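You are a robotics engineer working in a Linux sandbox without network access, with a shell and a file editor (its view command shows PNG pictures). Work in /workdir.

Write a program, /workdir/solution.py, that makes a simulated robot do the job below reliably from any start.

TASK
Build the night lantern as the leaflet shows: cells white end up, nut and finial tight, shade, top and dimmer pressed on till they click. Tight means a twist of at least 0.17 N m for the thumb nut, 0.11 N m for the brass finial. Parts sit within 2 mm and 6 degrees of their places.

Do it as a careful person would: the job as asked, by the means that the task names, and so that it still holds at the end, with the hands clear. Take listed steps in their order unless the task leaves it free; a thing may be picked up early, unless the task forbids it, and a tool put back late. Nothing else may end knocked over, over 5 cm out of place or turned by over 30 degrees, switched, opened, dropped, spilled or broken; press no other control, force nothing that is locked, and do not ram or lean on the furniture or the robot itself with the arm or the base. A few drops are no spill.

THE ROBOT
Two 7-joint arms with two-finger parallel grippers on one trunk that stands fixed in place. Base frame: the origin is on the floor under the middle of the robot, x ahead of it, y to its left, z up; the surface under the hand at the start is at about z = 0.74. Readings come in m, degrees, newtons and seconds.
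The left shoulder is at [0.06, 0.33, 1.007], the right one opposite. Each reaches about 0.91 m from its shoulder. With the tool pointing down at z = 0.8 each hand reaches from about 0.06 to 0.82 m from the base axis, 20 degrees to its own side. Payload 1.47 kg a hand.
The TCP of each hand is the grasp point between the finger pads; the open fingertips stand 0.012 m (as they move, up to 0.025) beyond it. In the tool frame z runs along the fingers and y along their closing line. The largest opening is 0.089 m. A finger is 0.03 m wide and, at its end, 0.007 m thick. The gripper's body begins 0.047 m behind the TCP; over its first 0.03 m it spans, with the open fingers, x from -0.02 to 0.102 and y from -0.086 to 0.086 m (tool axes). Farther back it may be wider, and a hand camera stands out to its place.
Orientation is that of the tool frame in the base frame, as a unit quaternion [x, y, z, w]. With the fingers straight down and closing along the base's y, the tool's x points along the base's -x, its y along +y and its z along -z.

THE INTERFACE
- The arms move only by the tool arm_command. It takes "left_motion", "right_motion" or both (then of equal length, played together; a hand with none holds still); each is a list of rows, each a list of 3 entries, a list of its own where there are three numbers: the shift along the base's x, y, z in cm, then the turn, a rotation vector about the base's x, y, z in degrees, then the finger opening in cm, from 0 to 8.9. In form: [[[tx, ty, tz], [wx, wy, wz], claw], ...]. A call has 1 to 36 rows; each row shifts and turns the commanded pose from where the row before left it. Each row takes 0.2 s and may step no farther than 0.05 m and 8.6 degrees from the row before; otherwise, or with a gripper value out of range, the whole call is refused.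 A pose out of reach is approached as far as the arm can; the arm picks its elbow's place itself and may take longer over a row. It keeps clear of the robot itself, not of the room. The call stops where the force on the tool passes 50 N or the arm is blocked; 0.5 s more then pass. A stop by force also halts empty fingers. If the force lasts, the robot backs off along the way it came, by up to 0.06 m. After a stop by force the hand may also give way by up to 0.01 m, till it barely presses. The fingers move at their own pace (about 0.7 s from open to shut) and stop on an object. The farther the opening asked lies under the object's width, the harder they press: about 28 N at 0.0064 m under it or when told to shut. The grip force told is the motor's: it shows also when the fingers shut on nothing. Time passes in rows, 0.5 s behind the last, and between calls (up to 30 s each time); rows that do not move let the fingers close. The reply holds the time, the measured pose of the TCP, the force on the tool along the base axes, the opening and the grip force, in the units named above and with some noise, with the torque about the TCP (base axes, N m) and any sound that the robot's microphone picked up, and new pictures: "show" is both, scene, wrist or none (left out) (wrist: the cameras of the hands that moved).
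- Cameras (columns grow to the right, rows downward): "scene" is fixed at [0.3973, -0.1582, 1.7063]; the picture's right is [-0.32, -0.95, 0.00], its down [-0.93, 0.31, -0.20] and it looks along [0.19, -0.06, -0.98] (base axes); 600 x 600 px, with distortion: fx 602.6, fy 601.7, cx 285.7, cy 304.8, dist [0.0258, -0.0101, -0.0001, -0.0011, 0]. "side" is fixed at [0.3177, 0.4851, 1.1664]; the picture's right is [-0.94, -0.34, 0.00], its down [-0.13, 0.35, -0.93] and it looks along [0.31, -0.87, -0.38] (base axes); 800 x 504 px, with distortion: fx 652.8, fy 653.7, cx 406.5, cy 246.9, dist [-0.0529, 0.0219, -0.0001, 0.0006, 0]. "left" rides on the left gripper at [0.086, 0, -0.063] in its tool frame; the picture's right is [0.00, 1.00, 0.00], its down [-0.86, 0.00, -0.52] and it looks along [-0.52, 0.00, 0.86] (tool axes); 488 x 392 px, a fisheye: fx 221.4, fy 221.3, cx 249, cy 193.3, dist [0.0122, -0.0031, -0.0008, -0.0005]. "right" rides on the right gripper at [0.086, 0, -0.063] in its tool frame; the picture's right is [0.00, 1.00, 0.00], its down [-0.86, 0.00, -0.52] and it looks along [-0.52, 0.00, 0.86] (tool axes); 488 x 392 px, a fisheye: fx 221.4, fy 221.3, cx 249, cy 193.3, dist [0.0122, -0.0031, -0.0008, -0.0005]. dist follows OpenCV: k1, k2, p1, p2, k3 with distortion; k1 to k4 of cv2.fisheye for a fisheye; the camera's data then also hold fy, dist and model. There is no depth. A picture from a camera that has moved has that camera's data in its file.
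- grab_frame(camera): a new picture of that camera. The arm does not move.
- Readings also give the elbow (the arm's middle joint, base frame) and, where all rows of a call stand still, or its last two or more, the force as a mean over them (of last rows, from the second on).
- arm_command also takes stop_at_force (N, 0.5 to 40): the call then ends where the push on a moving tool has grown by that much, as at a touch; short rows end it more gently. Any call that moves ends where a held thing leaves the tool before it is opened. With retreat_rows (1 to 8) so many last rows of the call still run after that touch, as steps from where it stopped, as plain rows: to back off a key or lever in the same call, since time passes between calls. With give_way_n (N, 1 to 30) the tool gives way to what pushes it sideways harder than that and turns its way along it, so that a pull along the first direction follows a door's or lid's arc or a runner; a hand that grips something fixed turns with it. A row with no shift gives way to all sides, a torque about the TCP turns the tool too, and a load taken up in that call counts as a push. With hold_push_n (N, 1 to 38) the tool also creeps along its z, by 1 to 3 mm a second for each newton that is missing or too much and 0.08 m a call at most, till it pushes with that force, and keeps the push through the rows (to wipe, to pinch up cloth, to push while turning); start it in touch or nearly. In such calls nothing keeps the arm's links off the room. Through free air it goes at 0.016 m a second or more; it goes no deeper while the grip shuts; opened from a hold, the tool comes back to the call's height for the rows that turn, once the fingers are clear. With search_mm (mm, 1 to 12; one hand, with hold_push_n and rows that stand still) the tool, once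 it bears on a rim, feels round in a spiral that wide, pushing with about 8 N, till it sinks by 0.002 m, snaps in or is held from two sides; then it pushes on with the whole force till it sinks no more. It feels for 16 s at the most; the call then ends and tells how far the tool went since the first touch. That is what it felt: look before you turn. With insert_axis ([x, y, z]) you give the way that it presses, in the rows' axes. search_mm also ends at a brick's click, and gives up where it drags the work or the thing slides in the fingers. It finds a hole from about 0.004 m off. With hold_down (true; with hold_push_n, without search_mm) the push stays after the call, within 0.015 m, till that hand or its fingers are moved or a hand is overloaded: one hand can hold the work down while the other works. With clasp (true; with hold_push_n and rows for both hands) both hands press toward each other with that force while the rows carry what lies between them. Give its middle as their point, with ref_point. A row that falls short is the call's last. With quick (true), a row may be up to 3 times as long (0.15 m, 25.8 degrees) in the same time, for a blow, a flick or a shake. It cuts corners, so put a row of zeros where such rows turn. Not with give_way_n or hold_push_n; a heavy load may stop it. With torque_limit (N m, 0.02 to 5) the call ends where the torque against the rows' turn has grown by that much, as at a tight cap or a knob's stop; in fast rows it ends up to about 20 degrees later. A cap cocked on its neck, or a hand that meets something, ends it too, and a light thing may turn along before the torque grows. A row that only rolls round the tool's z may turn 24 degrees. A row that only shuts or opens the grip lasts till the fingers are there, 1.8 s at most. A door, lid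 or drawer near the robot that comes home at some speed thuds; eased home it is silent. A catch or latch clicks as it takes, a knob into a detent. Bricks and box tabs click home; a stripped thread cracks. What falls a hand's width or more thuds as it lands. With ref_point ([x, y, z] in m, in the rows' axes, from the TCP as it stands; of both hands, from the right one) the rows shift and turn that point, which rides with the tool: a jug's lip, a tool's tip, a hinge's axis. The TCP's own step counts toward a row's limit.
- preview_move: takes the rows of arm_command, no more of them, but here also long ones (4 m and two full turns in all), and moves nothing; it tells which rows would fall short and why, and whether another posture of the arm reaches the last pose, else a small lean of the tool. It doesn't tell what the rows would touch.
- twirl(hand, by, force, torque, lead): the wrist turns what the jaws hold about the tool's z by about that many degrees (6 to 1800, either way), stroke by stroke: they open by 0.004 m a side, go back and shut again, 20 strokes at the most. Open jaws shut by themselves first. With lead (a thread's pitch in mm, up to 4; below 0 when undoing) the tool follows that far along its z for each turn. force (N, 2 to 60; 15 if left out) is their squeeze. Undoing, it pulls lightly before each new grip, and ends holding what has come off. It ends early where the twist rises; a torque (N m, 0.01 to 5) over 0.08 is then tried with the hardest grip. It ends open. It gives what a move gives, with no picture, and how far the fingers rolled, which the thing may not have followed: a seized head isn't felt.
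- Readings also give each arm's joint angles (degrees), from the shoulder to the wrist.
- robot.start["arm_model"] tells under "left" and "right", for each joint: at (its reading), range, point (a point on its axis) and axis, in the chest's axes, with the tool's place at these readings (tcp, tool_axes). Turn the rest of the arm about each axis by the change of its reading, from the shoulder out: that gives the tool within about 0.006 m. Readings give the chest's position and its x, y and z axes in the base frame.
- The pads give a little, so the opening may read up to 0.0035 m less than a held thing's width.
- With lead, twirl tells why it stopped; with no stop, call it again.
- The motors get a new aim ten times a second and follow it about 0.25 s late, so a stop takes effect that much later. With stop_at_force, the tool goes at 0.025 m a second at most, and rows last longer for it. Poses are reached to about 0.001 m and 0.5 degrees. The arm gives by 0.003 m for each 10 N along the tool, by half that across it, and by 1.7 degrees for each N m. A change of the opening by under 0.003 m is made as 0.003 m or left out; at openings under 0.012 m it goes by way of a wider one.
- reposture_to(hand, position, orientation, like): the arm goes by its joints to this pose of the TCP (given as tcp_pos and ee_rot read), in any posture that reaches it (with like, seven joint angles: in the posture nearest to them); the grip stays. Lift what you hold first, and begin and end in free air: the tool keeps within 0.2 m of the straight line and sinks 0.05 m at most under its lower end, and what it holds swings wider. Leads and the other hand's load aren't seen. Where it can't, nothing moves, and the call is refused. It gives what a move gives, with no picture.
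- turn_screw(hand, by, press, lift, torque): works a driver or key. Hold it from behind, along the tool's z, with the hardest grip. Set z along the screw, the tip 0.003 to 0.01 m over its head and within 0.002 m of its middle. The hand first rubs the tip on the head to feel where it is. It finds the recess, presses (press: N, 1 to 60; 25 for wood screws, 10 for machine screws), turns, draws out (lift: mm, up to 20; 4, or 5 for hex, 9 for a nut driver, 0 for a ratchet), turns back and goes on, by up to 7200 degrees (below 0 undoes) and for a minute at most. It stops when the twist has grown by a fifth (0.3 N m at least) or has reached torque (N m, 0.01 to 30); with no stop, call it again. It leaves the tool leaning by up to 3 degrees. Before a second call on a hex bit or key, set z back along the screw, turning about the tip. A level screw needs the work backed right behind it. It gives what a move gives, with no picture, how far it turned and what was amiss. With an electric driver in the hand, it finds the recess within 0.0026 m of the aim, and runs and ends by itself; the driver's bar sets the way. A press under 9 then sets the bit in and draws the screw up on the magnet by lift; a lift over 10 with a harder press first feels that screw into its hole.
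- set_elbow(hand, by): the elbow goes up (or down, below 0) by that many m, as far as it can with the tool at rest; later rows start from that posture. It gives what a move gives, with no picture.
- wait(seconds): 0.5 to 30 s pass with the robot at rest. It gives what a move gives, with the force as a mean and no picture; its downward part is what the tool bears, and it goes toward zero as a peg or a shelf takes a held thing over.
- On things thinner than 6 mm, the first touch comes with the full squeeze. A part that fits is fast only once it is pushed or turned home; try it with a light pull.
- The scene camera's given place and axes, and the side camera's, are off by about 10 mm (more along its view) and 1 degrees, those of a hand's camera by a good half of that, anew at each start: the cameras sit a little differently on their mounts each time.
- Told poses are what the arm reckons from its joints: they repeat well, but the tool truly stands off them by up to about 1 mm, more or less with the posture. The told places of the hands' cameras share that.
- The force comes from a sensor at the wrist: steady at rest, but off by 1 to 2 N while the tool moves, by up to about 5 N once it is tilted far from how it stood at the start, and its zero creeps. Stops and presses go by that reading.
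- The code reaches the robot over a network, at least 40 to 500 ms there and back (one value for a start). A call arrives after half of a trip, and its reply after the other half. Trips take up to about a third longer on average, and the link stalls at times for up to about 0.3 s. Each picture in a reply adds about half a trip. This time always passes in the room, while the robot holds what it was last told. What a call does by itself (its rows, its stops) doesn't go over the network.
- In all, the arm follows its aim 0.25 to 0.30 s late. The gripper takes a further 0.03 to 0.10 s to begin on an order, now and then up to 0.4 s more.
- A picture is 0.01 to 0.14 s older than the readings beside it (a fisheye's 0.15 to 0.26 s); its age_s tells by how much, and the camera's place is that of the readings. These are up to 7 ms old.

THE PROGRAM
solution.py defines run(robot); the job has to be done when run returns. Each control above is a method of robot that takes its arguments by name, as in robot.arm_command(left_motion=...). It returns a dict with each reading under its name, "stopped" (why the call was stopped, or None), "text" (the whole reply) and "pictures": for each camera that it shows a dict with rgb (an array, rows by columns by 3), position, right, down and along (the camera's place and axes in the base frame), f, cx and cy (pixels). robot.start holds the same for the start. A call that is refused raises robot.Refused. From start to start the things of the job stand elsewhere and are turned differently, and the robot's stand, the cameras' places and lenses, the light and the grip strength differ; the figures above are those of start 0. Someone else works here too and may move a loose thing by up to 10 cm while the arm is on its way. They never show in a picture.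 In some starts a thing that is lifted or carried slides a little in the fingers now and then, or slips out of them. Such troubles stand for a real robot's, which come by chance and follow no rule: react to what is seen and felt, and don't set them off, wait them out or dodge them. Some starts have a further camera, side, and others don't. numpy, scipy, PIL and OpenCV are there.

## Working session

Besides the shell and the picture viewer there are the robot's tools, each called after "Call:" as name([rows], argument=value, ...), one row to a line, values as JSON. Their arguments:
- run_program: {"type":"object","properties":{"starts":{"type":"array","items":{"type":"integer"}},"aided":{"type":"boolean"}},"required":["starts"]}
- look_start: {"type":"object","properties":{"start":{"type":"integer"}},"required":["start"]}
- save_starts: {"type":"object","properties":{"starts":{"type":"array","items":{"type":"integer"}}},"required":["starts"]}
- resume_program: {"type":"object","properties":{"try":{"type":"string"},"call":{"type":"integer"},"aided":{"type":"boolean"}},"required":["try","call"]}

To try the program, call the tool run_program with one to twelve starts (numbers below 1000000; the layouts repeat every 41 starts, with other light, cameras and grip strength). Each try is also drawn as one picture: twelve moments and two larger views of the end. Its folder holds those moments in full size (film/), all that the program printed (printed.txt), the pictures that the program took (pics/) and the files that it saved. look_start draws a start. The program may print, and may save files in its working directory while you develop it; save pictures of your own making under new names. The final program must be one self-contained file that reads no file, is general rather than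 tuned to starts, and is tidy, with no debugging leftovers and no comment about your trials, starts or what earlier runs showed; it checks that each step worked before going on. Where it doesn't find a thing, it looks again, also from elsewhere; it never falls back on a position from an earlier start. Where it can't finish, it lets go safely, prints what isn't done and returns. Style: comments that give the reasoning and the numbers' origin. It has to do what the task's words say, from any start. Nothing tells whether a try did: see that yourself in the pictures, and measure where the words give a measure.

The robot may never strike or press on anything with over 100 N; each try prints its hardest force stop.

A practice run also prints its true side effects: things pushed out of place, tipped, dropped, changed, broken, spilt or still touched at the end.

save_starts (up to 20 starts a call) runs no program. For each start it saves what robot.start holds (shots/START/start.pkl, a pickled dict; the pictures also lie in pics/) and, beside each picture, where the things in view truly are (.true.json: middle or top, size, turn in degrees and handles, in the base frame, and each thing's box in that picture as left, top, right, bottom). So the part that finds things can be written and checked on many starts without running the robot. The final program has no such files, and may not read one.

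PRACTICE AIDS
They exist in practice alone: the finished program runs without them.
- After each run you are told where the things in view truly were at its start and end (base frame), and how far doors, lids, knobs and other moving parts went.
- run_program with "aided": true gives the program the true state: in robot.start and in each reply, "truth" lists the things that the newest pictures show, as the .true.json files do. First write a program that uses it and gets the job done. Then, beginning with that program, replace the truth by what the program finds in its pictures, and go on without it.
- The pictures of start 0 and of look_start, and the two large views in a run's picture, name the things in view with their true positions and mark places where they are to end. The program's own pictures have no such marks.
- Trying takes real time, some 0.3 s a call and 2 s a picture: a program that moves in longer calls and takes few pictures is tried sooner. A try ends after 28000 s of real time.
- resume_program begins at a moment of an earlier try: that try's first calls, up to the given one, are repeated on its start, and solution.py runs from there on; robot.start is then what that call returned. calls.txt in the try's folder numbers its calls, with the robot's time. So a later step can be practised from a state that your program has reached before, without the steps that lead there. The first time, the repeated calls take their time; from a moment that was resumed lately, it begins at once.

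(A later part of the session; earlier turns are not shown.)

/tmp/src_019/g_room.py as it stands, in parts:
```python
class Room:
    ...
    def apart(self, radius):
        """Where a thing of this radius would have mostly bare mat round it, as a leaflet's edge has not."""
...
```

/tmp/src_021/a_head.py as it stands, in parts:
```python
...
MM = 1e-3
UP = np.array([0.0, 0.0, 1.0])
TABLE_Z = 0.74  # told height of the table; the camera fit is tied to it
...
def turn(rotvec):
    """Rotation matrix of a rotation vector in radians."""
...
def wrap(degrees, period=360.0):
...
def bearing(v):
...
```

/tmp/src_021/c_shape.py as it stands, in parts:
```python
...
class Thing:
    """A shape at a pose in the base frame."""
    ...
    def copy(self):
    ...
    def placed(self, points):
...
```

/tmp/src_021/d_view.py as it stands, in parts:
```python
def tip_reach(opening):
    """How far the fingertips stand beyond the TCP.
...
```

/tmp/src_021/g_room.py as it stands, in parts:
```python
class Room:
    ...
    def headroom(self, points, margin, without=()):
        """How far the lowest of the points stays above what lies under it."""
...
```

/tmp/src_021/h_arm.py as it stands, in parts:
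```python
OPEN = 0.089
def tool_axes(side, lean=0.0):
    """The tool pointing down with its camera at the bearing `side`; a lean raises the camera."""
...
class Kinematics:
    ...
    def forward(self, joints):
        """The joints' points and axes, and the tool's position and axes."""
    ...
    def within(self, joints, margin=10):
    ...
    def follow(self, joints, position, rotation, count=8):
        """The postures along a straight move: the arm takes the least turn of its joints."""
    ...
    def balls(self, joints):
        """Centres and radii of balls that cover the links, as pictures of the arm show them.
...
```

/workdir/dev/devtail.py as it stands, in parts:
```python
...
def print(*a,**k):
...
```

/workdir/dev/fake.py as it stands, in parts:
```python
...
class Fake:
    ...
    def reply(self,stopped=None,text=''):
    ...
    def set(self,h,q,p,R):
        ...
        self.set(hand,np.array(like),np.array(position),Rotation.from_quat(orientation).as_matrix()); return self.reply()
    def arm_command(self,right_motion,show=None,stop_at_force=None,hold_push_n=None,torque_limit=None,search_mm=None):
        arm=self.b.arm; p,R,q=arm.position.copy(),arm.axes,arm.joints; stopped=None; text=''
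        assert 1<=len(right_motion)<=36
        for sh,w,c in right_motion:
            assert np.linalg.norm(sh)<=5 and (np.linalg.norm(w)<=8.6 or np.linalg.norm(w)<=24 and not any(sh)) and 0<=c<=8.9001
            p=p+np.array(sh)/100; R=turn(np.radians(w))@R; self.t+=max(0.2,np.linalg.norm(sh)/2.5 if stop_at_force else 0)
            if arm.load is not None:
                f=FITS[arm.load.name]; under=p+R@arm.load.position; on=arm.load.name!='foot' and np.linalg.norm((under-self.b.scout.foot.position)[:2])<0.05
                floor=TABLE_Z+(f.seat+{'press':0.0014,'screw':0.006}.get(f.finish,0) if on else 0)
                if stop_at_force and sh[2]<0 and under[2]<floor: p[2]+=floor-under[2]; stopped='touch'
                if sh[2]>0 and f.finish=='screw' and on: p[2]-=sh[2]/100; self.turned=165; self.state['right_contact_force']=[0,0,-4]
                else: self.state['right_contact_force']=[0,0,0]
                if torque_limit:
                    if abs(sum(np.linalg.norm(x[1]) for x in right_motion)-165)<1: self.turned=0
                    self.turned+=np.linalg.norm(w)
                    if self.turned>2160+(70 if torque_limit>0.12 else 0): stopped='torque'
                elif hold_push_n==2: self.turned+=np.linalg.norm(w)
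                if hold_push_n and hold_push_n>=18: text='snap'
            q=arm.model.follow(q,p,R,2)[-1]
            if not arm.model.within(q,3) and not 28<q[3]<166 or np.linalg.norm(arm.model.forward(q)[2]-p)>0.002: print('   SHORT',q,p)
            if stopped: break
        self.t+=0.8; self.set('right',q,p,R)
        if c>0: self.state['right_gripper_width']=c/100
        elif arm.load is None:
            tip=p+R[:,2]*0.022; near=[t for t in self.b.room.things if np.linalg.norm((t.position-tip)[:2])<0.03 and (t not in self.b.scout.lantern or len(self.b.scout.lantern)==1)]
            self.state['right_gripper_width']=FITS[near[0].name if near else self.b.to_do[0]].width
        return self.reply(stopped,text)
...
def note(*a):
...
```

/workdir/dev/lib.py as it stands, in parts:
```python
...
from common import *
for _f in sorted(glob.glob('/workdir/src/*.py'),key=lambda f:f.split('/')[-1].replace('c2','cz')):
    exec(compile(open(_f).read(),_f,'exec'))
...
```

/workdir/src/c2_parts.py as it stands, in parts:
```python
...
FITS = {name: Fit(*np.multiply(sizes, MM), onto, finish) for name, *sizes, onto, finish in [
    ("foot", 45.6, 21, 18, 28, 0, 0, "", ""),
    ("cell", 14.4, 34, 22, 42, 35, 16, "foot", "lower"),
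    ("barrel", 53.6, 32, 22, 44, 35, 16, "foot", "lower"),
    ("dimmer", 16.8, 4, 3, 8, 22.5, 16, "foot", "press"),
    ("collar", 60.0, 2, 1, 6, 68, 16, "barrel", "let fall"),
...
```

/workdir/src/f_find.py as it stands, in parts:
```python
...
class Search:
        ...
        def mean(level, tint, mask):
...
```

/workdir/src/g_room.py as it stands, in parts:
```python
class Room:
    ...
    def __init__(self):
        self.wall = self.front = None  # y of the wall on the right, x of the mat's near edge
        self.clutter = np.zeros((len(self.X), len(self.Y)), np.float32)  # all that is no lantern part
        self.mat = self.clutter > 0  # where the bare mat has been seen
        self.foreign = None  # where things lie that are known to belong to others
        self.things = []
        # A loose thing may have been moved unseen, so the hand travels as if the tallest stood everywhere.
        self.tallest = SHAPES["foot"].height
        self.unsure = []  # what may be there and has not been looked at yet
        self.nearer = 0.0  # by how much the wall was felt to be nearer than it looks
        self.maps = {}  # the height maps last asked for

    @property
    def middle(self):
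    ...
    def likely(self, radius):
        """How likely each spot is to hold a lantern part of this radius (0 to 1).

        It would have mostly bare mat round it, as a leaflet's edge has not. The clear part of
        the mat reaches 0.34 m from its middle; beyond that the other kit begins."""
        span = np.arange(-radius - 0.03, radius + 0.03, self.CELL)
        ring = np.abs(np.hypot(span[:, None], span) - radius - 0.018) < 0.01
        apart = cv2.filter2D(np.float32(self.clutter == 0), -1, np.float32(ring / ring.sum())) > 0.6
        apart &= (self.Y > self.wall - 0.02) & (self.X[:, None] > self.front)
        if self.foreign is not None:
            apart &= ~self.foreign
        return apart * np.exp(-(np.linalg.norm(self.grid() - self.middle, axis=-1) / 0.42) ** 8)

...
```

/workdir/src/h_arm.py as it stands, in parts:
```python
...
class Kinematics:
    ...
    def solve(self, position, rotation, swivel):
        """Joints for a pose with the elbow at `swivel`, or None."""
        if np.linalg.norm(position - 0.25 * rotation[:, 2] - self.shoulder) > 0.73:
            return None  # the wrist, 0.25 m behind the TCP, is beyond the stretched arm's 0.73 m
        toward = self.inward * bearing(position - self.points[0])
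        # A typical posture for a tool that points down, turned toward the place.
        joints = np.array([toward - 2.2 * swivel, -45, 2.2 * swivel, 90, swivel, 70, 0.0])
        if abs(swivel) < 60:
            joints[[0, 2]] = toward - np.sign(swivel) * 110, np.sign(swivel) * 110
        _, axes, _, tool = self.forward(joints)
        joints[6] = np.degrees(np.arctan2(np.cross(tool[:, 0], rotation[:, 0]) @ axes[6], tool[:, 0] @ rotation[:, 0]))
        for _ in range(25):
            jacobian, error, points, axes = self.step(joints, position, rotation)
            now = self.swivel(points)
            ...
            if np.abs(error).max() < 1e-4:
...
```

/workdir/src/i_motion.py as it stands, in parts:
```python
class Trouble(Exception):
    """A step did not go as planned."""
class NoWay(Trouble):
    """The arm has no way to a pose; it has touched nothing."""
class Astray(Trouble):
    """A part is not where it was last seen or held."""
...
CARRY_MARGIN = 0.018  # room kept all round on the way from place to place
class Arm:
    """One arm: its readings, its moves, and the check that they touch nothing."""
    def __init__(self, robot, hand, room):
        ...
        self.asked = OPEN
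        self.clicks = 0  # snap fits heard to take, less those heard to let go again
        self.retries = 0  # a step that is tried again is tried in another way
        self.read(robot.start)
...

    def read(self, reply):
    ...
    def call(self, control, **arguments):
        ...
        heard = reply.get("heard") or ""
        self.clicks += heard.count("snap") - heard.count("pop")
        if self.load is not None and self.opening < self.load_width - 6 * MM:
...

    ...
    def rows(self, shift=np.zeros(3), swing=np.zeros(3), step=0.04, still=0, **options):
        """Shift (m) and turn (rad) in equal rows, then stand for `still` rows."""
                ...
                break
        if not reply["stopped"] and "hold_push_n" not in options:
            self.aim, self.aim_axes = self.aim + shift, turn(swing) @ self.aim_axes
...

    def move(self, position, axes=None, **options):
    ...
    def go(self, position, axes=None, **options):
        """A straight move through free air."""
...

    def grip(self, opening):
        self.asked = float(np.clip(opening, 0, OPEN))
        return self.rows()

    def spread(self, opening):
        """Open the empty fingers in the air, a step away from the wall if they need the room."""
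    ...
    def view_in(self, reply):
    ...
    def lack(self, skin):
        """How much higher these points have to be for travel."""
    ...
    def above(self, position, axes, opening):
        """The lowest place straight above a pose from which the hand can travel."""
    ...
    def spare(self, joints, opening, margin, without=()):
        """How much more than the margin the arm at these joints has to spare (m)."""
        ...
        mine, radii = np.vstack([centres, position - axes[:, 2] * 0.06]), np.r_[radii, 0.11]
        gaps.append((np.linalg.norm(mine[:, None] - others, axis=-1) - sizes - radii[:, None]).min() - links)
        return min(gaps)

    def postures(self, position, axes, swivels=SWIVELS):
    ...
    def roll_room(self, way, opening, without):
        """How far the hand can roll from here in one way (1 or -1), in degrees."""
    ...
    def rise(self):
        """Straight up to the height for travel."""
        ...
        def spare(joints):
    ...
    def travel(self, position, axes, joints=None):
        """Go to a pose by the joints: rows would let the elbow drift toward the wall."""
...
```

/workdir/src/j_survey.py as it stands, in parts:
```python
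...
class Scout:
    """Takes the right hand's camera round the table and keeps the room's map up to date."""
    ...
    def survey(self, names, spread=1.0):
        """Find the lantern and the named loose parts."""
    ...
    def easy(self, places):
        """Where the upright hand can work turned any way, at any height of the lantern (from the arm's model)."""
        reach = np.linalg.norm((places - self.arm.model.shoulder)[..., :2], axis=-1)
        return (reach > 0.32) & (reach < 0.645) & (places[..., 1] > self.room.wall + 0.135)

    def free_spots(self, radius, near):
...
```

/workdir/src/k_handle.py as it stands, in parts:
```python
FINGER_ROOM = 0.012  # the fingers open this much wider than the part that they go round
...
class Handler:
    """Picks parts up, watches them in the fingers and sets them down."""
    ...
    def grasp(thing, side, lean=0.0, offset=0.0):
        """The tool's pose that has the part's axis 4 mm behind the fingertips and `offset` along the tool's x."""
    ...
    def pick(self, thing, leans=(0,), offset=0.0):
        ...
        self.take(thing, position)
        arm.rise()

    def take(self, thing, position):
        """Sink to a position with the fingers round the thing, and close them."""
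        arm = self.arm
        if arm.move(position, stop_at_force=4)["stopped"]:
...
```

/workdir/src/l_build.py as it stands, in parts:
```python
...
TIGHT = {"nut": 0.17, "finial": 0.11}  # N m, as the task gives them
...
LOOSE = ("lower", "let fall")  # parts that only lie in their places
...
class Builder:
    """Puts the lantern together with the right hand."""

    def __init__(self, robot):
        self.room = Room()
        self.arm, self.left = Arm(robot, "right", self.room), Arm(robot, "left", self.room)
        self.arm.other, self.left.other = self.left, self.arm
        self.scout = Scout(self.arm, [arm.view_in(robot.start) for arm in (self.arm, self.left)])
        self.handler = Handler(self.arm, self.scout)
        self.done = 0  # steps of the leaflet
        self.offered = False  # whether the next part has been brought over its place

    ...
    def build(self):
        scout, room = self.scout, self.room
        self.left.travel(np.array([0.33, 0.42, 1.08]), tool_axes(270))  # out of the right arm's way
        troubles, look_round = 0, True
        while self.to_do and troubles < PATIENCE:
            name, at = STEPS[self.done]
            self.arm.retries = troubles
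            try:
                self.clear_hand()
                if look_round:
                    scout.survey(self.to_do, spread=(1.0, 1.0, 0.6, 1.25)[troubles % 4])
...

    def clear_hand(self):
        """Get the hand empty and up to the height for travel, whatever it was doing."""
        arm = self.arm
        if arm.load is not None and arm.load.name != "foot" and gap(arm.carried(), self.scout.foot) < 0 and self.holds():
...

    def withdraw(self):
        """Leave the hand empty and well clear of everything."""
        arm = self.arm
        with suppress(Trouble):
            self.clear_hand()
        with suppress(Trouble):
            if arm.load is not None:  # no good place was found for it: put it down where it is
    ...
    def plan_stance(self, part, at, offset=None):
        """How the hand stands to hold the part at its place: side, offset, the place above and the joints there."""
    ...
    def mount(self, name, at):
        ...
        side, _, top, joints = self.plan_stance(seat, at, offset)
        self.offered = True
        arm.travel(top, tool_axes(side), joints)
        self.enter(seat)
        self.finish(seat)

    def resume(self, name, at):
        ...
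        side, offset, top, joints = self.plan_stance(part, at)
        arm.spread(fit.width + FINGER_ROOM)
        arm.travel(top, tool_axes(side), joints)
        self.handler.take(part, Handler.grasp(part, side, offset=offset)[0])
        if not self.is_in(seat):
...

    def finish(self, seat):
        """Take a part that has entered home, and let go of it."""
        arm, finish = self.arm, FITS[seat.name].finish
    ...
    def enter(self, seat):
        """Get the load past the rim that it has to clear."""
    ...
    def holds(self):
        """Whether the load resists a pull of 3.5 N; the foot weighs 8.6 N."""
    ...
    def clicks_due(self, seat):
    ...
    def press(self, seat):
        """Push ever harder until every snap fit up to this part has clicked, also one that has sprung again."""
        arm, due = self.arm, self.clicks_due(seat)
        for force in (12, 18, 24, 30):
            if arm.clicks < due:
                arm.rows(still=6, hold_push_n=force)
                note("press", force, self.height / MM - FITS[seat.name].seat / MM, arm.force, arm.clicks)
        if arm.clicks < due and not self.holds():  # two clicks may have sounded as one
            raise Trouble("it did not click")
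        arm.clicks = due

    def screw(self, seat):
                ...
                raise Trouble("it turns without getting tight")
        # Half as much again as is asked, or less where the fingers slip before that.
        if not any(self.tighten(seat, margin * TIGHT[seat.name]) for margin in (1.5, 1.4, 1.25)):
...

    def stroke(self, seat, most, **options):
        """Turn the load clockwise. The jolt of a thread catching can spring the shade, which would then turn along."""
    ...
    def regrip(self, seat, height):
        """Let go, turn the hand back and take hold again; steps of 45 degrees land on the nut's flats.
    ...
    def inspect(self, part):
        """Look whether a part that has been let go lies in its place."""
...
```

View /workdir/view/a.png

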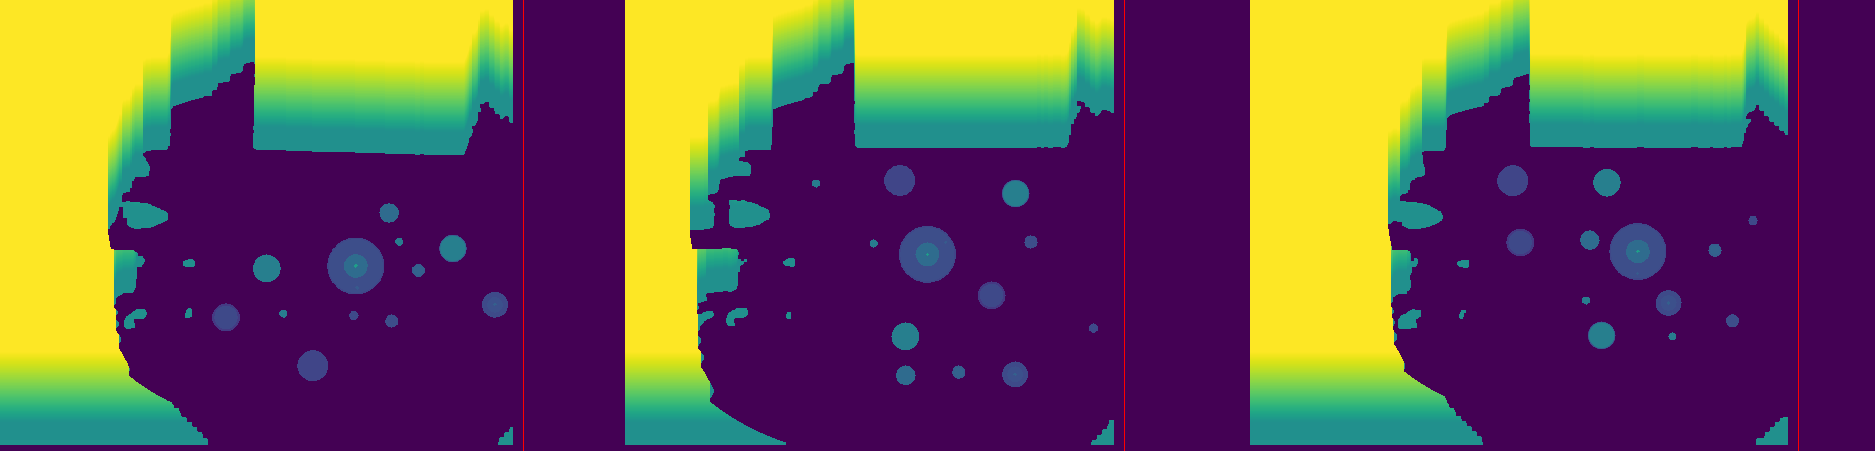

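```bash
cd /workdir; cp -r src /tmp/src_024; cat /tmp/ed.py; cat > /tmp/e1.py <<'E'
import sys; sys.path.insert(0,'/tmp')
def sub(f,a,b):
    p='/workdir/src/'+f+'.py'; s=open(p).read(); assert s.count(a)==1,(f,a,s.count(a)); open(p,'w').write(s.replace(a,b))
sub('h_arm','''            joints[[0, 2]] = toward - np.sign(swivel) * 110, np.sign(swivel) * 110
''','''            joints[[0, 2]] = toward - np.sign(swivel) * 110, np.sign(swivel) * 110
        if rotation[2, 2] > -0.1:  # for a level tool the wrist is turned over, or it would hang 0.11 m under it
            joints[4:6] = 180, 55
''')
sub('g_room','''        self.maps = {}  # the height maps last asked for
''','''        self.maps = {}  # the height maps last asked for
        self.clicks = 0  # snap fits heard to take, less those heard to let go again
''')
sub('g_room','(self.X[:, None] > self.front)\n','(self.X[:, None] > self.front + 0.04)  # its wooden rim looks like brass\n')
sub('i_motion','''        self.clicks = 0  # snap fits heard to take, less those heard to let go again
''','')
sub('i_motion','self.clicks += heard','self.room.clicks += heard')
sub('i_motion','''not reply["stopped"] and "hold_push_n" not in options:''','''not reply["stopped"] and not options.keys() & {"hold_push_n", "give_way_n"}:''')
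sub('i_motion','''    def grip(self, opening):
        self.asked = float(np.clip(opening, 0, OPEN))
        return self.rows()
''','''    def grip(self, opening, **options):
        self.asked = float(np.clip(opening, 0, OPEN))
        return self.rows(**options)
''')
sub('i_motion','''        gaps.append((np.linalg.norm(mine[:, None] - others, axis=-1) - sizes - radii[:, None]).min() - links)
        return min(gaps)
''','''        apart = np.linalg.norm(mine[:, None] - others, axis=-1) - sizes - radii[:, None]
        if margin < CARRY_MARGIN:  # where both hands work on the lantern, one stays under the other
            apart[-1, -1] = np.inf
        return min(*gaps, apart.min() - links)
''')
E
python3 /tmp/e1.py; tail -c 200 src/k_handle.py | cat -A | tail -4; cat > src/k_helper.py <<'E'
PARK = np.array([0.33, 0.42, 1.08])  # the left hand's place, out of the right arm's way


class Helper:
    """The left hand. The top turns in its snap fit at 0.06 N m, so it has to be held while the finial goes on."""

    def __init__(self, arm, scout):
        self.arm, self.scout = arm, scout
        self.standby = None  # where it came in from, for as long as it is at the lantern

    def plan(self, rim):
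        """The grip on the rim, and the place and joints from which a straight way leads there.

        The hand is level with its camera down, so that all of it stays under the right one."""
        arm, width = self.arm, FITS["top"].width
        toward = bearing(arm.model.shoulder - rim)
        for degrees in (-15, -30, 0, 15, -45, 30):
            axes = tool_axes(toward + degrees, -90)
            position = rim - axes[:, 2] * (tip_reach(width) - 0.008)  # any deeper, the camera could meet the dimmer
            standby = arm.above(position - axes[:, 2] * 0.15, axes, arm.asked)
            for joints in arm.postures(standby, axes, (-26, -10, -50, 10, 26, 50)):  # the elbow outward first
                way = arm.model.follow(joints, position, axes, count=5)
                if (arm.spare(joints, arm.asked, CARRY_MARGIN) >= 0
                        and all(arm.model.within(q) and arm.spare(q, arm.asked, 0.008, self.scout.lantern) >= 0 for q in way)):
                    return position, axes, standby, joints
        raise NoWay("the left hand cannot get at the top")

    def hold(self, top):
        arm, width = self.arm, FITS["top"].width
        arm.spread(width + FINGER_ROOM)
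        # The pads cover the rim and end 9 mm under the right hand's fingertips.
        position, axes, standby, joints = self.plan(top.placed(UP * 0.007))
        arm.travel(standby, axes, joints)
        self.standby = standby
        if arm.move(position, stop_at_force=5)["stopped"]:
            raise Astray("the left hand met something at the top")
        note("left at", arm.position / MM, arm.force)
        arm.grip(0, still=10, give_way_n=1.5)  # it centres itself by feel: 4 N would tip the lantern
        note("left holds", (arm.position - position) / MM, arm.force, arm.opening / MM)
        if abs(arm.opening - width) > 3 * MM:
            raise Astray("the left hand did not close on the top")

    def leave(self):
        arm = self.arm
        if self.standby is not None:
            arm.grip(FITS["top"].width + FINGER_ROOM)
            arm.go(self.standby)
            self.standby = None
        if np.linalg.norm(arm.position - PARK) > 0.01:
            arm.travel(PARK, tool_axes(270))


E
cat > /tmp/e2.py <<'E'
exec(open('/tmp/e1.py').read().split("sub('h_arm'")[0])
sub('l_build','''    """Puts the lantern together with the right hand."""
''','''    """Puts the lantern together; the right hand does the work."""
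''')
sub('l_build','''        self.arm, self.left = Arm(robot, "right", self.room), Arm(robot, "left", self.room)
        self.arm.other, self.left.other = self.left, self.arm
        self.scout = Scout(self.arm, [arm.view_in(robot.start) for arm in (self.arm, self.left)])
        self.handler = Handler(self.arm, self.scout)
''','''        self.arm, left = Arm(robot, "right", self.room), Arm(robot, "left", self.room)
        self.arm.other, left.other = left, self.arm
        self.scout = Scout(self.arm, [arm.view_in(robot.start) for arm in (self.arm, left)])
        self.handler, self.helper = Handler(self.arm, self.scout), Helper(left, self.scout)
''')
sub('l_build','''        self.left.travel(np.array([0.33, 0.42, 1.08]), tool_axes(270))  # out of the right arm's way
''','')
sub('l_build','''            self.arm.retries = troubles
            try:
                self.clear_hand()
''','''            self.arm.retries = self.helper.arm.retries = troubles
            try:
                self.clear_hands()
''')
sub('l_build','''    def clear_hand(self):
        """Get the hand empty and up to the height for travel, whatever it was doing."""
''','''    def clear_hands(self):
        """Get the hands empty and up to the height for travel, whatever they were doing."""
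''')
sub('l_build','''        arm.rise()
        if arm.load is not None:
            self.handler.set_down''','''        arm.rise()
        self.helper.leave()
        if arm.load is not None:
            self.handler.set_down''')
sub('l_build','''        """Leave the hand empty and well clear of everything."""
        arm = self.arm
        with suppress(Trouble):
            self.clear_hand()
''','''        """Leave the hands empty and well clear of everything."""
        arm = self.arm
        with suppress(Trouble):
            self.clear_hands()
        with suppress(Trouble):
            self.helper.leave()
''')
sub('l_build','''        self.offered = True
        arm.travel(top, tool_axes(side), joints)
        self.enter(seat)
''','''        self.offered = True
        self.approach(name, top, side, joints)
        self.enter(seat)
''')
sub('l_build','''        arm.spread(fit.width + FINGER_ROOM)
        arm.travel(top, tool_axes(side), joints)
''','''        arm.spread(fit.width + FINGER_ROOM)
        self.approach(name, top, side, joints)
''')
sub('l_build','''    def finish(self, seat):
''','''    def approach(self, name, above, side, joints):
        self.arm.travel(above, tool_axes(side), joints)
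        if name == "finial":
            self.helper.hold(self.scout.lantern[-1])

    def finish(self, seat):
''')
sub('l_build','''        arm.rise()
        if finish in LOOSE:  # the others have clicked or got tight
            self.inspect(part)
        elif arm.clicks <''','''        arm.rise()
        self.helper.leave()
        if finish in LOOSE:  # the others have clicked or got tight
            self.inspect(part)
        elif self.room.clicks <''')
sub('l_build','''        arm, due = self.arm, self.clicks_due(seat)
        for force in (12, 18, 24, 30):
            if arm.clicks < due:
                arm.rows(still=6, hold_push_n=force)
                note("press", force, self.height / MM - FITS[seat.name].seat / MM, arm.force, arm.clicks)
        if arm.clicks < due and not self.holds():  # two clicks may have sounded as one
            raise Trouble("it did not click")
        arm.clicks = due
''','''        room, due = self.room, self.clicks_due(seat)
        arm = self.helper.arm if seat.name == "finial" else self.arm  # the finial would slide in the fingers
        for force in (12, 18, 24, 30):
            if room.clicks < due:
                arm.rows(still=6, hold_push_n=force, insert_axis=[0, 0, -1])
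                note("press", force, self.height / MM - FITS[seat.name].seat / MM, arm.force, room.clicks)
        if room.clicks < due and not self.holds():  # two clicks may have sounded as one
            raise Trouble("it did not click")
        room.clicks = due
''')
s=open('/workdir/src/l_build.py').read()
a=s.index('        # Half as much again as is asked'); b=s.index('    def stroke(')
s=s[:a]+'''        if not (self.tighten(seat, 1.4) or self.tighten(seat, 1.25)):
            raise Trouble("it does not get tight")

    def tighten(self, seat, margin):
        """Turn by 4 degrees at a time; returns whether the wrist has felt the margin times the twist asked.

        Part of that twist may be rubbing, so it goes on for 30 degrees more, or up to twice the twist asked.
        The foot's own weight keeps it from turning along. A harder push would slide the fingers down."""
        arm = self.arm
        zero, twists, felt = self.regrip(seat, 0), [0.0], [0.0]
        for _ in range(int(min(160, arm.roll_room(1, arm.load_width, self.scout.lantern)) / 4)):
            self.press(seat)
            arm.rows(swing=arm.aim_axes[:, 2] * np.radians(4), still=1, hold_push_n=2)
            note("twist", arm.twist - zero, arm.opening / MM, self.height / MM, arm.force)
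            twists.append((arm.twist - zero) / TIGHT[seat.name])
            felt.append(np.mean(twists[-2:]))  # single readings scatter by 0.03 N m
            if felt[-1] > 2 or max(felt[:-7], default=0) > margin:
                break
        return max(felt) > margin

'''+s[b:]
open('/workdir/src/l_build.py','w').write(s)
sub('j_survey','''        """Where the upright hand can work turned any way, at any height of the lantern (from the arm's model)."""
        reach = np.linalg.norm((places - self.arm.model.shoulder)[..., :2], axis=-1)
        return (reach > 0.32) & (reach < 0.645) & (places[..., 1] > self.room.wall + 0.135)
''','''        """Where the upright hand can work turned any way, and the left one can hold the top (from the arms' models)."""
        right, left = (np.linalg.norm((places - arm.model.shoulder)[..., :2], axis=-1) for arm in (self.arm, self.arm.other))
        return (right > 0.32) & (right < 0.645) & (left < 0.86) & (places[..., 1] > self.room.wall + 0.135)
''')
E
python3 /tmp/e2.py; grep -n "clicks\|self.left" src/*.py
```

```text
def sub(f,a,b,n=1):
    f='/workdir/'+f; s=open(f).read(); assert a in s,(f,a); open(f,'w').write(s.replace(a,b,n))
def cut(f,a,b,new):
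    f='/workdir/'+f; s=open(f).read(); i=s.index(a); j=s.index(b,i) if b else len(s); open(f,'w').write(s[:i]+new+s[j:])
Take a fallen part with the hand leaning one way, and put it down leaning the other."""$
        self.pick(thing, leans=(-35, 60, -25, 50, -15, 35, 0, 15))$
        return self.set_down(thing.position)$
src/g_room.py:19:        self.clicks = 0  # snap fits heard to take, less those heard to let go again
src/i_motion.py:54:        self.room.clicks += heard.count("snap") - heard.count("pop")
src/l_build.py:191:        elif self.room.clicks < self.clicks_due(seat):
src/l_build.py:275:    def clicks_due(self, seat):
src/l_build.py:280:        room, due = self.room, self.clicks_due(seat)
src/l_build.py:283:            if room.clicks < due:
src/l_build.py:285:                note("press", force, self.height / MM - FITS[seat.name].seat / MM, arm.force, room.clicks)
src/l_build.py:286:        if room.clicks < due and not self.holds():  # two clicks may have sounded as one
src/l_build.py:288:        room.clicks = due
```

```bash
cd /workdir; export OMP_NUM_THREADS=1 OPENBLAS_NUM_THREADS=1; python3 - <<'E'
p='/workdir/src/k_helper.py'; s=open(p).read(); open(p,'w').write('\n\n'+s.rstrip('\n')+'\n')
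p='/workdir/dev/fake.py'; s=open(p).read()
s=s.replace('''    def arm_command(self,right_motion,show=None,stop_at_force=None,hold_push_n=None,torque_limit=None,search_mm=None):
''','''    def left_command(self,rows):
        arm=self.b.helper.arm; p,R,q=arm.position.copy(),arm.axes,arm.joints
        for sh,w,c in rows:
            assert np.linalg.norm(sh)<=5 and 0<=c<=8.9001
            p=p+np.array(sh)/100; R=turn(np.radians(w))@R; self.t+=0.2; q=arm.model.follow(q,p,R,2)[-1]
            if not arm.model.within(q,3) and not 28<q[3]<166 or np.linalg.norm(arm.model.forward(q)[2]-p)>0.002: print('   LEFT SHORT',q,p)
        self.set('left',q,p,R); self.state['left_gripper_width']=c/100 or 0.05
        return self.reply()
    def arm_command(self,right_motion=None,left_motion=None,show=None,stop_at_force=None,hold_push_n=None,torque_limit=None,search_mm=None,insert_axis=None,give_way_n=None):
        if left_motion: return self.left_command(left_motion)
''')
open(p,'w').write(s)
E
cat > /tmp/grid.py <<'E'
import sys; sys.path.insert(0,'/workdir/dev')
from fake import *
import fake; fake.events=[]; fake.strokes=[]
for s in map(int,sys.argv[1:]):
    rb=Fake(s); b=rb.b=Builder(rb); b.helper.leave(); b.scout.survey([]); room=b.room; room.tallest=0.055; st=dict(rb.state)
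    print('start',s,'wall',room.wall)
    for y in np.arange(0.05,-0.5,-0.05):
        row=''
        for x in np.arange(0.3,0.75,0.04):
            f=np.array([x,y,TABLE_Z]); ez=b.scout.easy(f)
            if not ez and not b.scout.easy(f-[0.05,-0.03,0]): row+='     .'; continue
            L=[Thing('foot',f)]+[Thing(n,f+UP*FITS[n].seat) for n in('barrel','plate','shade','top')]
            b.scout.lantern=L; room.things=list(L); b.arm.retries=0
            rb.state=dict(st); 
            for a in(b.arm,b.helper.arm): a.read(rb.state); a.aim,a.aim_axes=a.position,a.axes
            b.helper.standby=None
            seat=Thing('finial',f+UP*0.141); b.arm.asked=0; b.arm.opening=0.0248
            g,ax=Handler.grasp(seat,0); b.arm.load=Thing('finial',(seat.position-g)@ax,ax.T); b.arm.load_width=0.0248
            try:
                side,_,top,q=b.plan_stance(seat,np.zeros(3)); rb.set('right',q,top,tool_axes(side)); rb.state['right_gripper_width']=0.0248; b.arm.read(rb.state)
            except Trouble as e: row+='     R'; continue
            try:
                t0=time.process_time(); n0=len(rb.log); b.helper.hold(L[-1]); h=b.helper.arm
                d=wrap(bearing(-h.axes[:,2])-bearing(h.model.shoulder-f)); n=len(rb.log)-n0-3
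                ql=b.arm.model.follow(q,*Handler.grasp(seat,side))[-1]; rb.set('right',ql,*Handler.grasp(seat,side)); b.arm.read(rb.state)
                rr=b.arm.roll_room(1,0.0248,L)
                b.arm.joints=q; b.arm.position=top; b.helper.leave()
                row+=f'{d:4.0f}'+('' if n==1 else '+'*(n-1)).ljust(1)[:1]+(' ' if rr>=270 else 'r')
            except Trouble as e: row+='   '+('no' if 'get at' in str(e) else 'rt')+('!' if ez else ' ')
        print(f'{y:5.2f}',row,flush=True)
E
time python3 /tmp/grid.py 9
```

```text
start 9 wall -0.547Traceback (most recent call last):
  File "/tmp/grid.py", line 23, in <module>
    t0=time.process_time(); n0=len(rb.log); b.helper.hold(L[-1]); h=b.helper.arm
                                            ~~~~~~~~~~~~~^^^^^^^
  File "/workdir/src/k_helper.py", line 35, in hold
    arm.travel(standby, axes, joints)
    ~~~~~~~~~~^^^^^^^^^^^^^^^^^^^^^^^
  File "/workdir/src/i_motion.py", line 255, in travel
    route = self.route(joints)
  File "/workdir/src/i_motion.py", line 236, in route
    position = position + random.uniform([-1, -0.4 * self.model.inward, 0], [0.4, self.model.inward, 1]) * spread
                          ~~~~~~~~~~~~~~^^^^^^^^^^^^^^^^^^^^^^^^^^^^^^^^^^^^^^^^^^^^^^^^^^^^^^^^^^^^^^^^
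  File "numpy/random/_generator.pyx", line 1112, in numpy.random._generator.Generator.uniform
  File "numpy/random/_common.pyx", line 619, in numpy.random._common.cont
  File "numpy/random/_common.pyx", line 524, in numpy.random._common.cont_broadcast_2
  File "numpy/random/_common.pyx", line 387, in numpy.random._common.check_array_constraint
ValueError: high - low < 0

real	0m7.249s
user	0m6.795s
sys	0m0.167s
```

```bash
cd /workdir; export OMP_NUM_THREADS=1 OPENBLAS_NUM_THREADS=1; python3 - <<'E'
import sys; sys.path.insert(0,'/tmp')
from ed import *
sub('src/i_motion.py','random.uniform([-1, -0.4 * self.model.inward, 0], [0.4, self.model.inward, 1]) * spread','random.uniform([-1, -0.4, 0], [0.4, 1, 1]) * [1, self.model.inward, 1] * spread')
E
time python3 /tmp/grid.py 9
```

```text
start 9 wall -0.547
 0.05    no!   no!   no!   no!   no!   no!   rt!   rt!     .     .     .     .
 0.00    no!   no!   no!   no!   rt!  30 r   rt!   rt!   rt      .     .     .
-0.05    no!   no!   no!  30 r  30 r   rt!   rt!   rt!   rt!   rt      .     .
-0.10    no!  30 r  30 r  30 r   rt!   rt!   rt!   rt!  15 r   rt!   no      .
-0.15      .  30 r  30 r   rt!   rt!   rt!  15 r  15 r   rt!   rt!   rt      .
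-0.20      .     .   rt!   rt!   rt!  15 r -15 r -15 r -15   -15     rt      .
-0.25      .     .   rt! -30   -30   -15 r -15 r -15 r -15+  -15     rt    rt 
-0.30      .     . -15 r -15 r -15 r   rt!   rt!   rt!   rt! -15   -15+      .
-0.35      .     .   rt!   rt!   rt!   rt!   rt!   rt! -30   -15       .     .
Still running in the background as job /tmp/bash_jobs.1000/26c668b1c67f (pid 6190).
```

```bash
kill -- -$(cat /tmp/bash_jobs.1000/26c668b1c67f/pid); cd /workdir; export OMP_NUM_THREADS=1 OPENBLAS_NUM_THREADS=1; cat > /tmp/one.py <<'E'
import sys; sys.path.insert(0,'/workdir/dev')
from fake import *
import fake; fake.events=[]; fake.strokes=[]
rb=Fake(9); b=rb.b=Builder(rb); b.helper.leave(); b.scout.survey([]); room=b.room; room.tallest=0.055; st=dict(rb.state)
def parts(self,joints,opening,margin,without=()):
    _, _, position, axes = self.model.forward(joints)
    skin = self.skin(opening) @ axes.T + position
    centres, radii = self.model.balls(joints); links=0.02
    gaps = [-self.lack(skin) if margin >= CARRY_MARGIN else self.room.headroom(skin, margin, without), self.room.headroom(centres - UP * radii[:, None], 0.05, without) - links]
    others, sizes = self.other.model.balls(self.other.joints)
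    others, sizes = np.vstack([others, self.other.position - self.other.axes[:, 2] * 0.06]), np.r_[sizes, 0.11]
    mine, radii = np.vstack([centres, position - axes[:, 2] * 0.06]), np.r_[radii, 0.11]
    apart = np.linalg.norm(mine[:, None] - others, axis=-1) - sizes - radii[:, None]
    if margin<CARRY_MARGIN: apart[-1,-1]=9
    return np.round(np.array(gaps+[apart.min()-links])*1e3), tuple(map(int,np.unravel_index(apart.argmin(),apart.shape))), position
def setup(x,y):
    f=np.array([x,y,TABLE_Z]); L=[Thing('foot',f)]+[Thing(n,f+UP*FITS[n].seat) for n in('barrel','plate','shade','top')]
    b.scout.lantern=L; room.things=list(L); rb.state=dict(st)
    for a in(b.arm,b.helper.arm): a.read(rb.state); a.aim,a.aim_axes=a.position,a.axes
    b.helper.standby=None
    seat=Thing('finial',f+UP*0.141); b.arm.asked=0; b.arm.opening=0.0248
    g,ax=Handler.grasp(seat,0); b.arm.load=Thing('finial',(seat.position-g)@ax,ax.T); b.arm.load_width=0.0248
    side,_,top,q=b.plan_stance(seat,np.zeros(3)); rb.set('right',q,top,tool_axes(side)); rb.state['right_gripper_width']=0.0248; b.arm.read(rb.state)
    return f,L,seat,side,q
if __name__=='__main__':
  for x,y in[(0.54,-0.1),(0.42,-0.2),(0.5,-0.35)]:
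    f,L,seat,side,q=setup(x,y); h=b.helper.arm; h.asked=0.062; h.opening=0.062
    print('right',q.round(),b.arm.model.forward(q)[0][[3,4]].round(2).tolist(),'left park',h.joints.round())
    position,axes,standby,joints=b.helper.plan(L[-1].placed(UP*0.007)); print(joints.round(),bearing(-axes[:,2]),standby)
    for qq in np.linspace(h.joints,joints,9): print('  ',parts(h,qq,0.062,CARRY_MARGIN))
    print([(sw,K.round().tolist()) for sw in(-50,-26,-10,10,26,50) for K in h.postures(standby,axes,(sw,))])
E
python3 /tmp/one.py
```

```text
right [ -90.  -46.   95.  101.   47.   79. -110.] [[0.11, -0.12, 1.21], [0.46, -0.09, 1.19]] left park [ -76.  -51.   34.  130.   26.   95. -140.]
[ -57.  -12.  121.  155. -140.   69.   -4.] 153.13902439631966 [ 0.39 -0.03  0.92]
   (array([ 34., 117.,  83.]), (4, 4), array([0.33, 0.42, 1.08]))
   (array([ 13., 105.,  93.]), (4, 4), array([0.29, 0.45, 1.04]))
   (array([ -5.,  56., 104.]), (4, 4), array([0.28, 0.49, 1.04]))
   (array([-23.,  12., 117.]), (4, 4), array([0.31, 0.5 , 1.05]))
   (array([-84., -31., 132.]), (4, 4), array([0.38, 0.48, 1.06]))
   (array([-110.,  -73.,  120.]), (19, 15), array([0.46, 0.4 , 1.04]))
   (array([-138.,   58.,   79.]), (19, 14), array([0.51, 0.27, 1.01]))
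   (array([23., 53.,  5.]), (36, 36), array([0.49, 0.12, 0.96]))
   (array([ 2., 41.,  2.]), (36, 36), array([ 0.39, -0.03,  0.92]))
[(-26, [160.0, -27.0, -103.0, 159.0, -154.0, 89.0, -29.0]), (10, [-57.0, -12.0, 121.0, 155.0, -140.0, 69.0, -4.0]), (26, [-39.0, -27.0, 105.0, 154.0, -136.0, 59.0, 7.0]), (50, [-32.0, -51.0, 101.0, 151.0, -135.0, 43.0, 24.0])]
right [ -59.  -47.   66.  133.   43.   76. -106.] [[-0.0, -0.13, 1.22], [0.35, -0.18, 1.19]] left park [ -76.  -51.   34.  130.   26.   95. -140.]
[ -27.  -50.  100.  161. -164.   66.   45.] 124.17872433136675 [ 0.33 -0.06  0.92]
   (array([ 34., 117.,  84.]), (3, 4), array([0.33, 0.42, 1.08]))
   (array([ 52., 117.,  90.]), (4, 4), array([0.28, 0.45, 1.06]))
   (array([68., 99., 84.]), (4, 4), array([0.27, 0.48, 1.1 ]))
   (array([32., 76., 85.]), (4, 4), array([0.31, 0.48, 1.15]))
   (array([33., 43., 94.]), (4, 4), array([0.39, 0.41, 1.2 ]))
   (array([ 32., 117., 101.]), (11, 4), array([0.45, 0.29, 1.2 ]))
   (array([191.,  65.,  88.]), (11, 4), array([0.47, 0.14, 1.15]))
   (array([107.,  49.,   1.]), (36, 36), array([0.42, 0.01, 1.05]))
   (array([ 2., 41.,  2.]), (36, 36), array([ 0.33, -0.06,  0.92]))
[(-50, [138.0, -50.0, -100.0, 161.0, 164.0, 66.0, -45.0]), (50, [-27.0, -50.0, 100.0, 161.0, -164.0, 66.0, 45.0])]
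right [ -96.  -45.   77.  122.   45.   76. -112.] [[0.13, -0.14, 1.22], [0.44, -0.3, 1.19]] left park [ -76.  -51.   34.  130.   26.   95. -140.]
[-156.  -28. -158.  122.  146.   58.    8.] 107.89930332796487 [ 0.45 -0.19  0.92]
   (array([ 34., 117., 101.]), (4, 3), array([0.33, 0.42, 1.08]))
   (array([208., 117., 100.]), (3, 3), array([0.29, 0.53, 1.18]))
   (array([415., 117., 107.]), (3, 3), array([0.14, 0.63, 1.28]))
   (array([429., 117., 105.]), (7, 3), array([-0.11,  0.62,  1.34]))
   (array([359., 117.,  80.]), (7, 3), array([-0.34,  0.45,  1.32]))
   (array([285., 117.,  86.]), (10, 3), array([-0.43,  0.14,  1.24]))
   (array([175., 117.,  18.]), (15, 3), array([-0.28, -0.17,  1.11]))
   (array([  46.,  117., -105.]), (36, 0), array([ 0.06, -0.31,  0.99]))
   (array([  2., 111.,   2.]), (36, 36), array([ 0.45, -0.19,  0.92]))
[(-50, [165.0, -57.0, -114.0, 118.0, 141.0, 37.0, -23.0]), (-10, [-156.0, -28.0, -158.0, 122.0, 146.0, 58.0, 8.0]), (10, [-114.0, -28.0, 158.0, 124.0, 153.0, 68.0, 22.0]), (26, [-90.0, -37.0, 133.0, 126.0, 159.0, 74.0, 34.0])]
```

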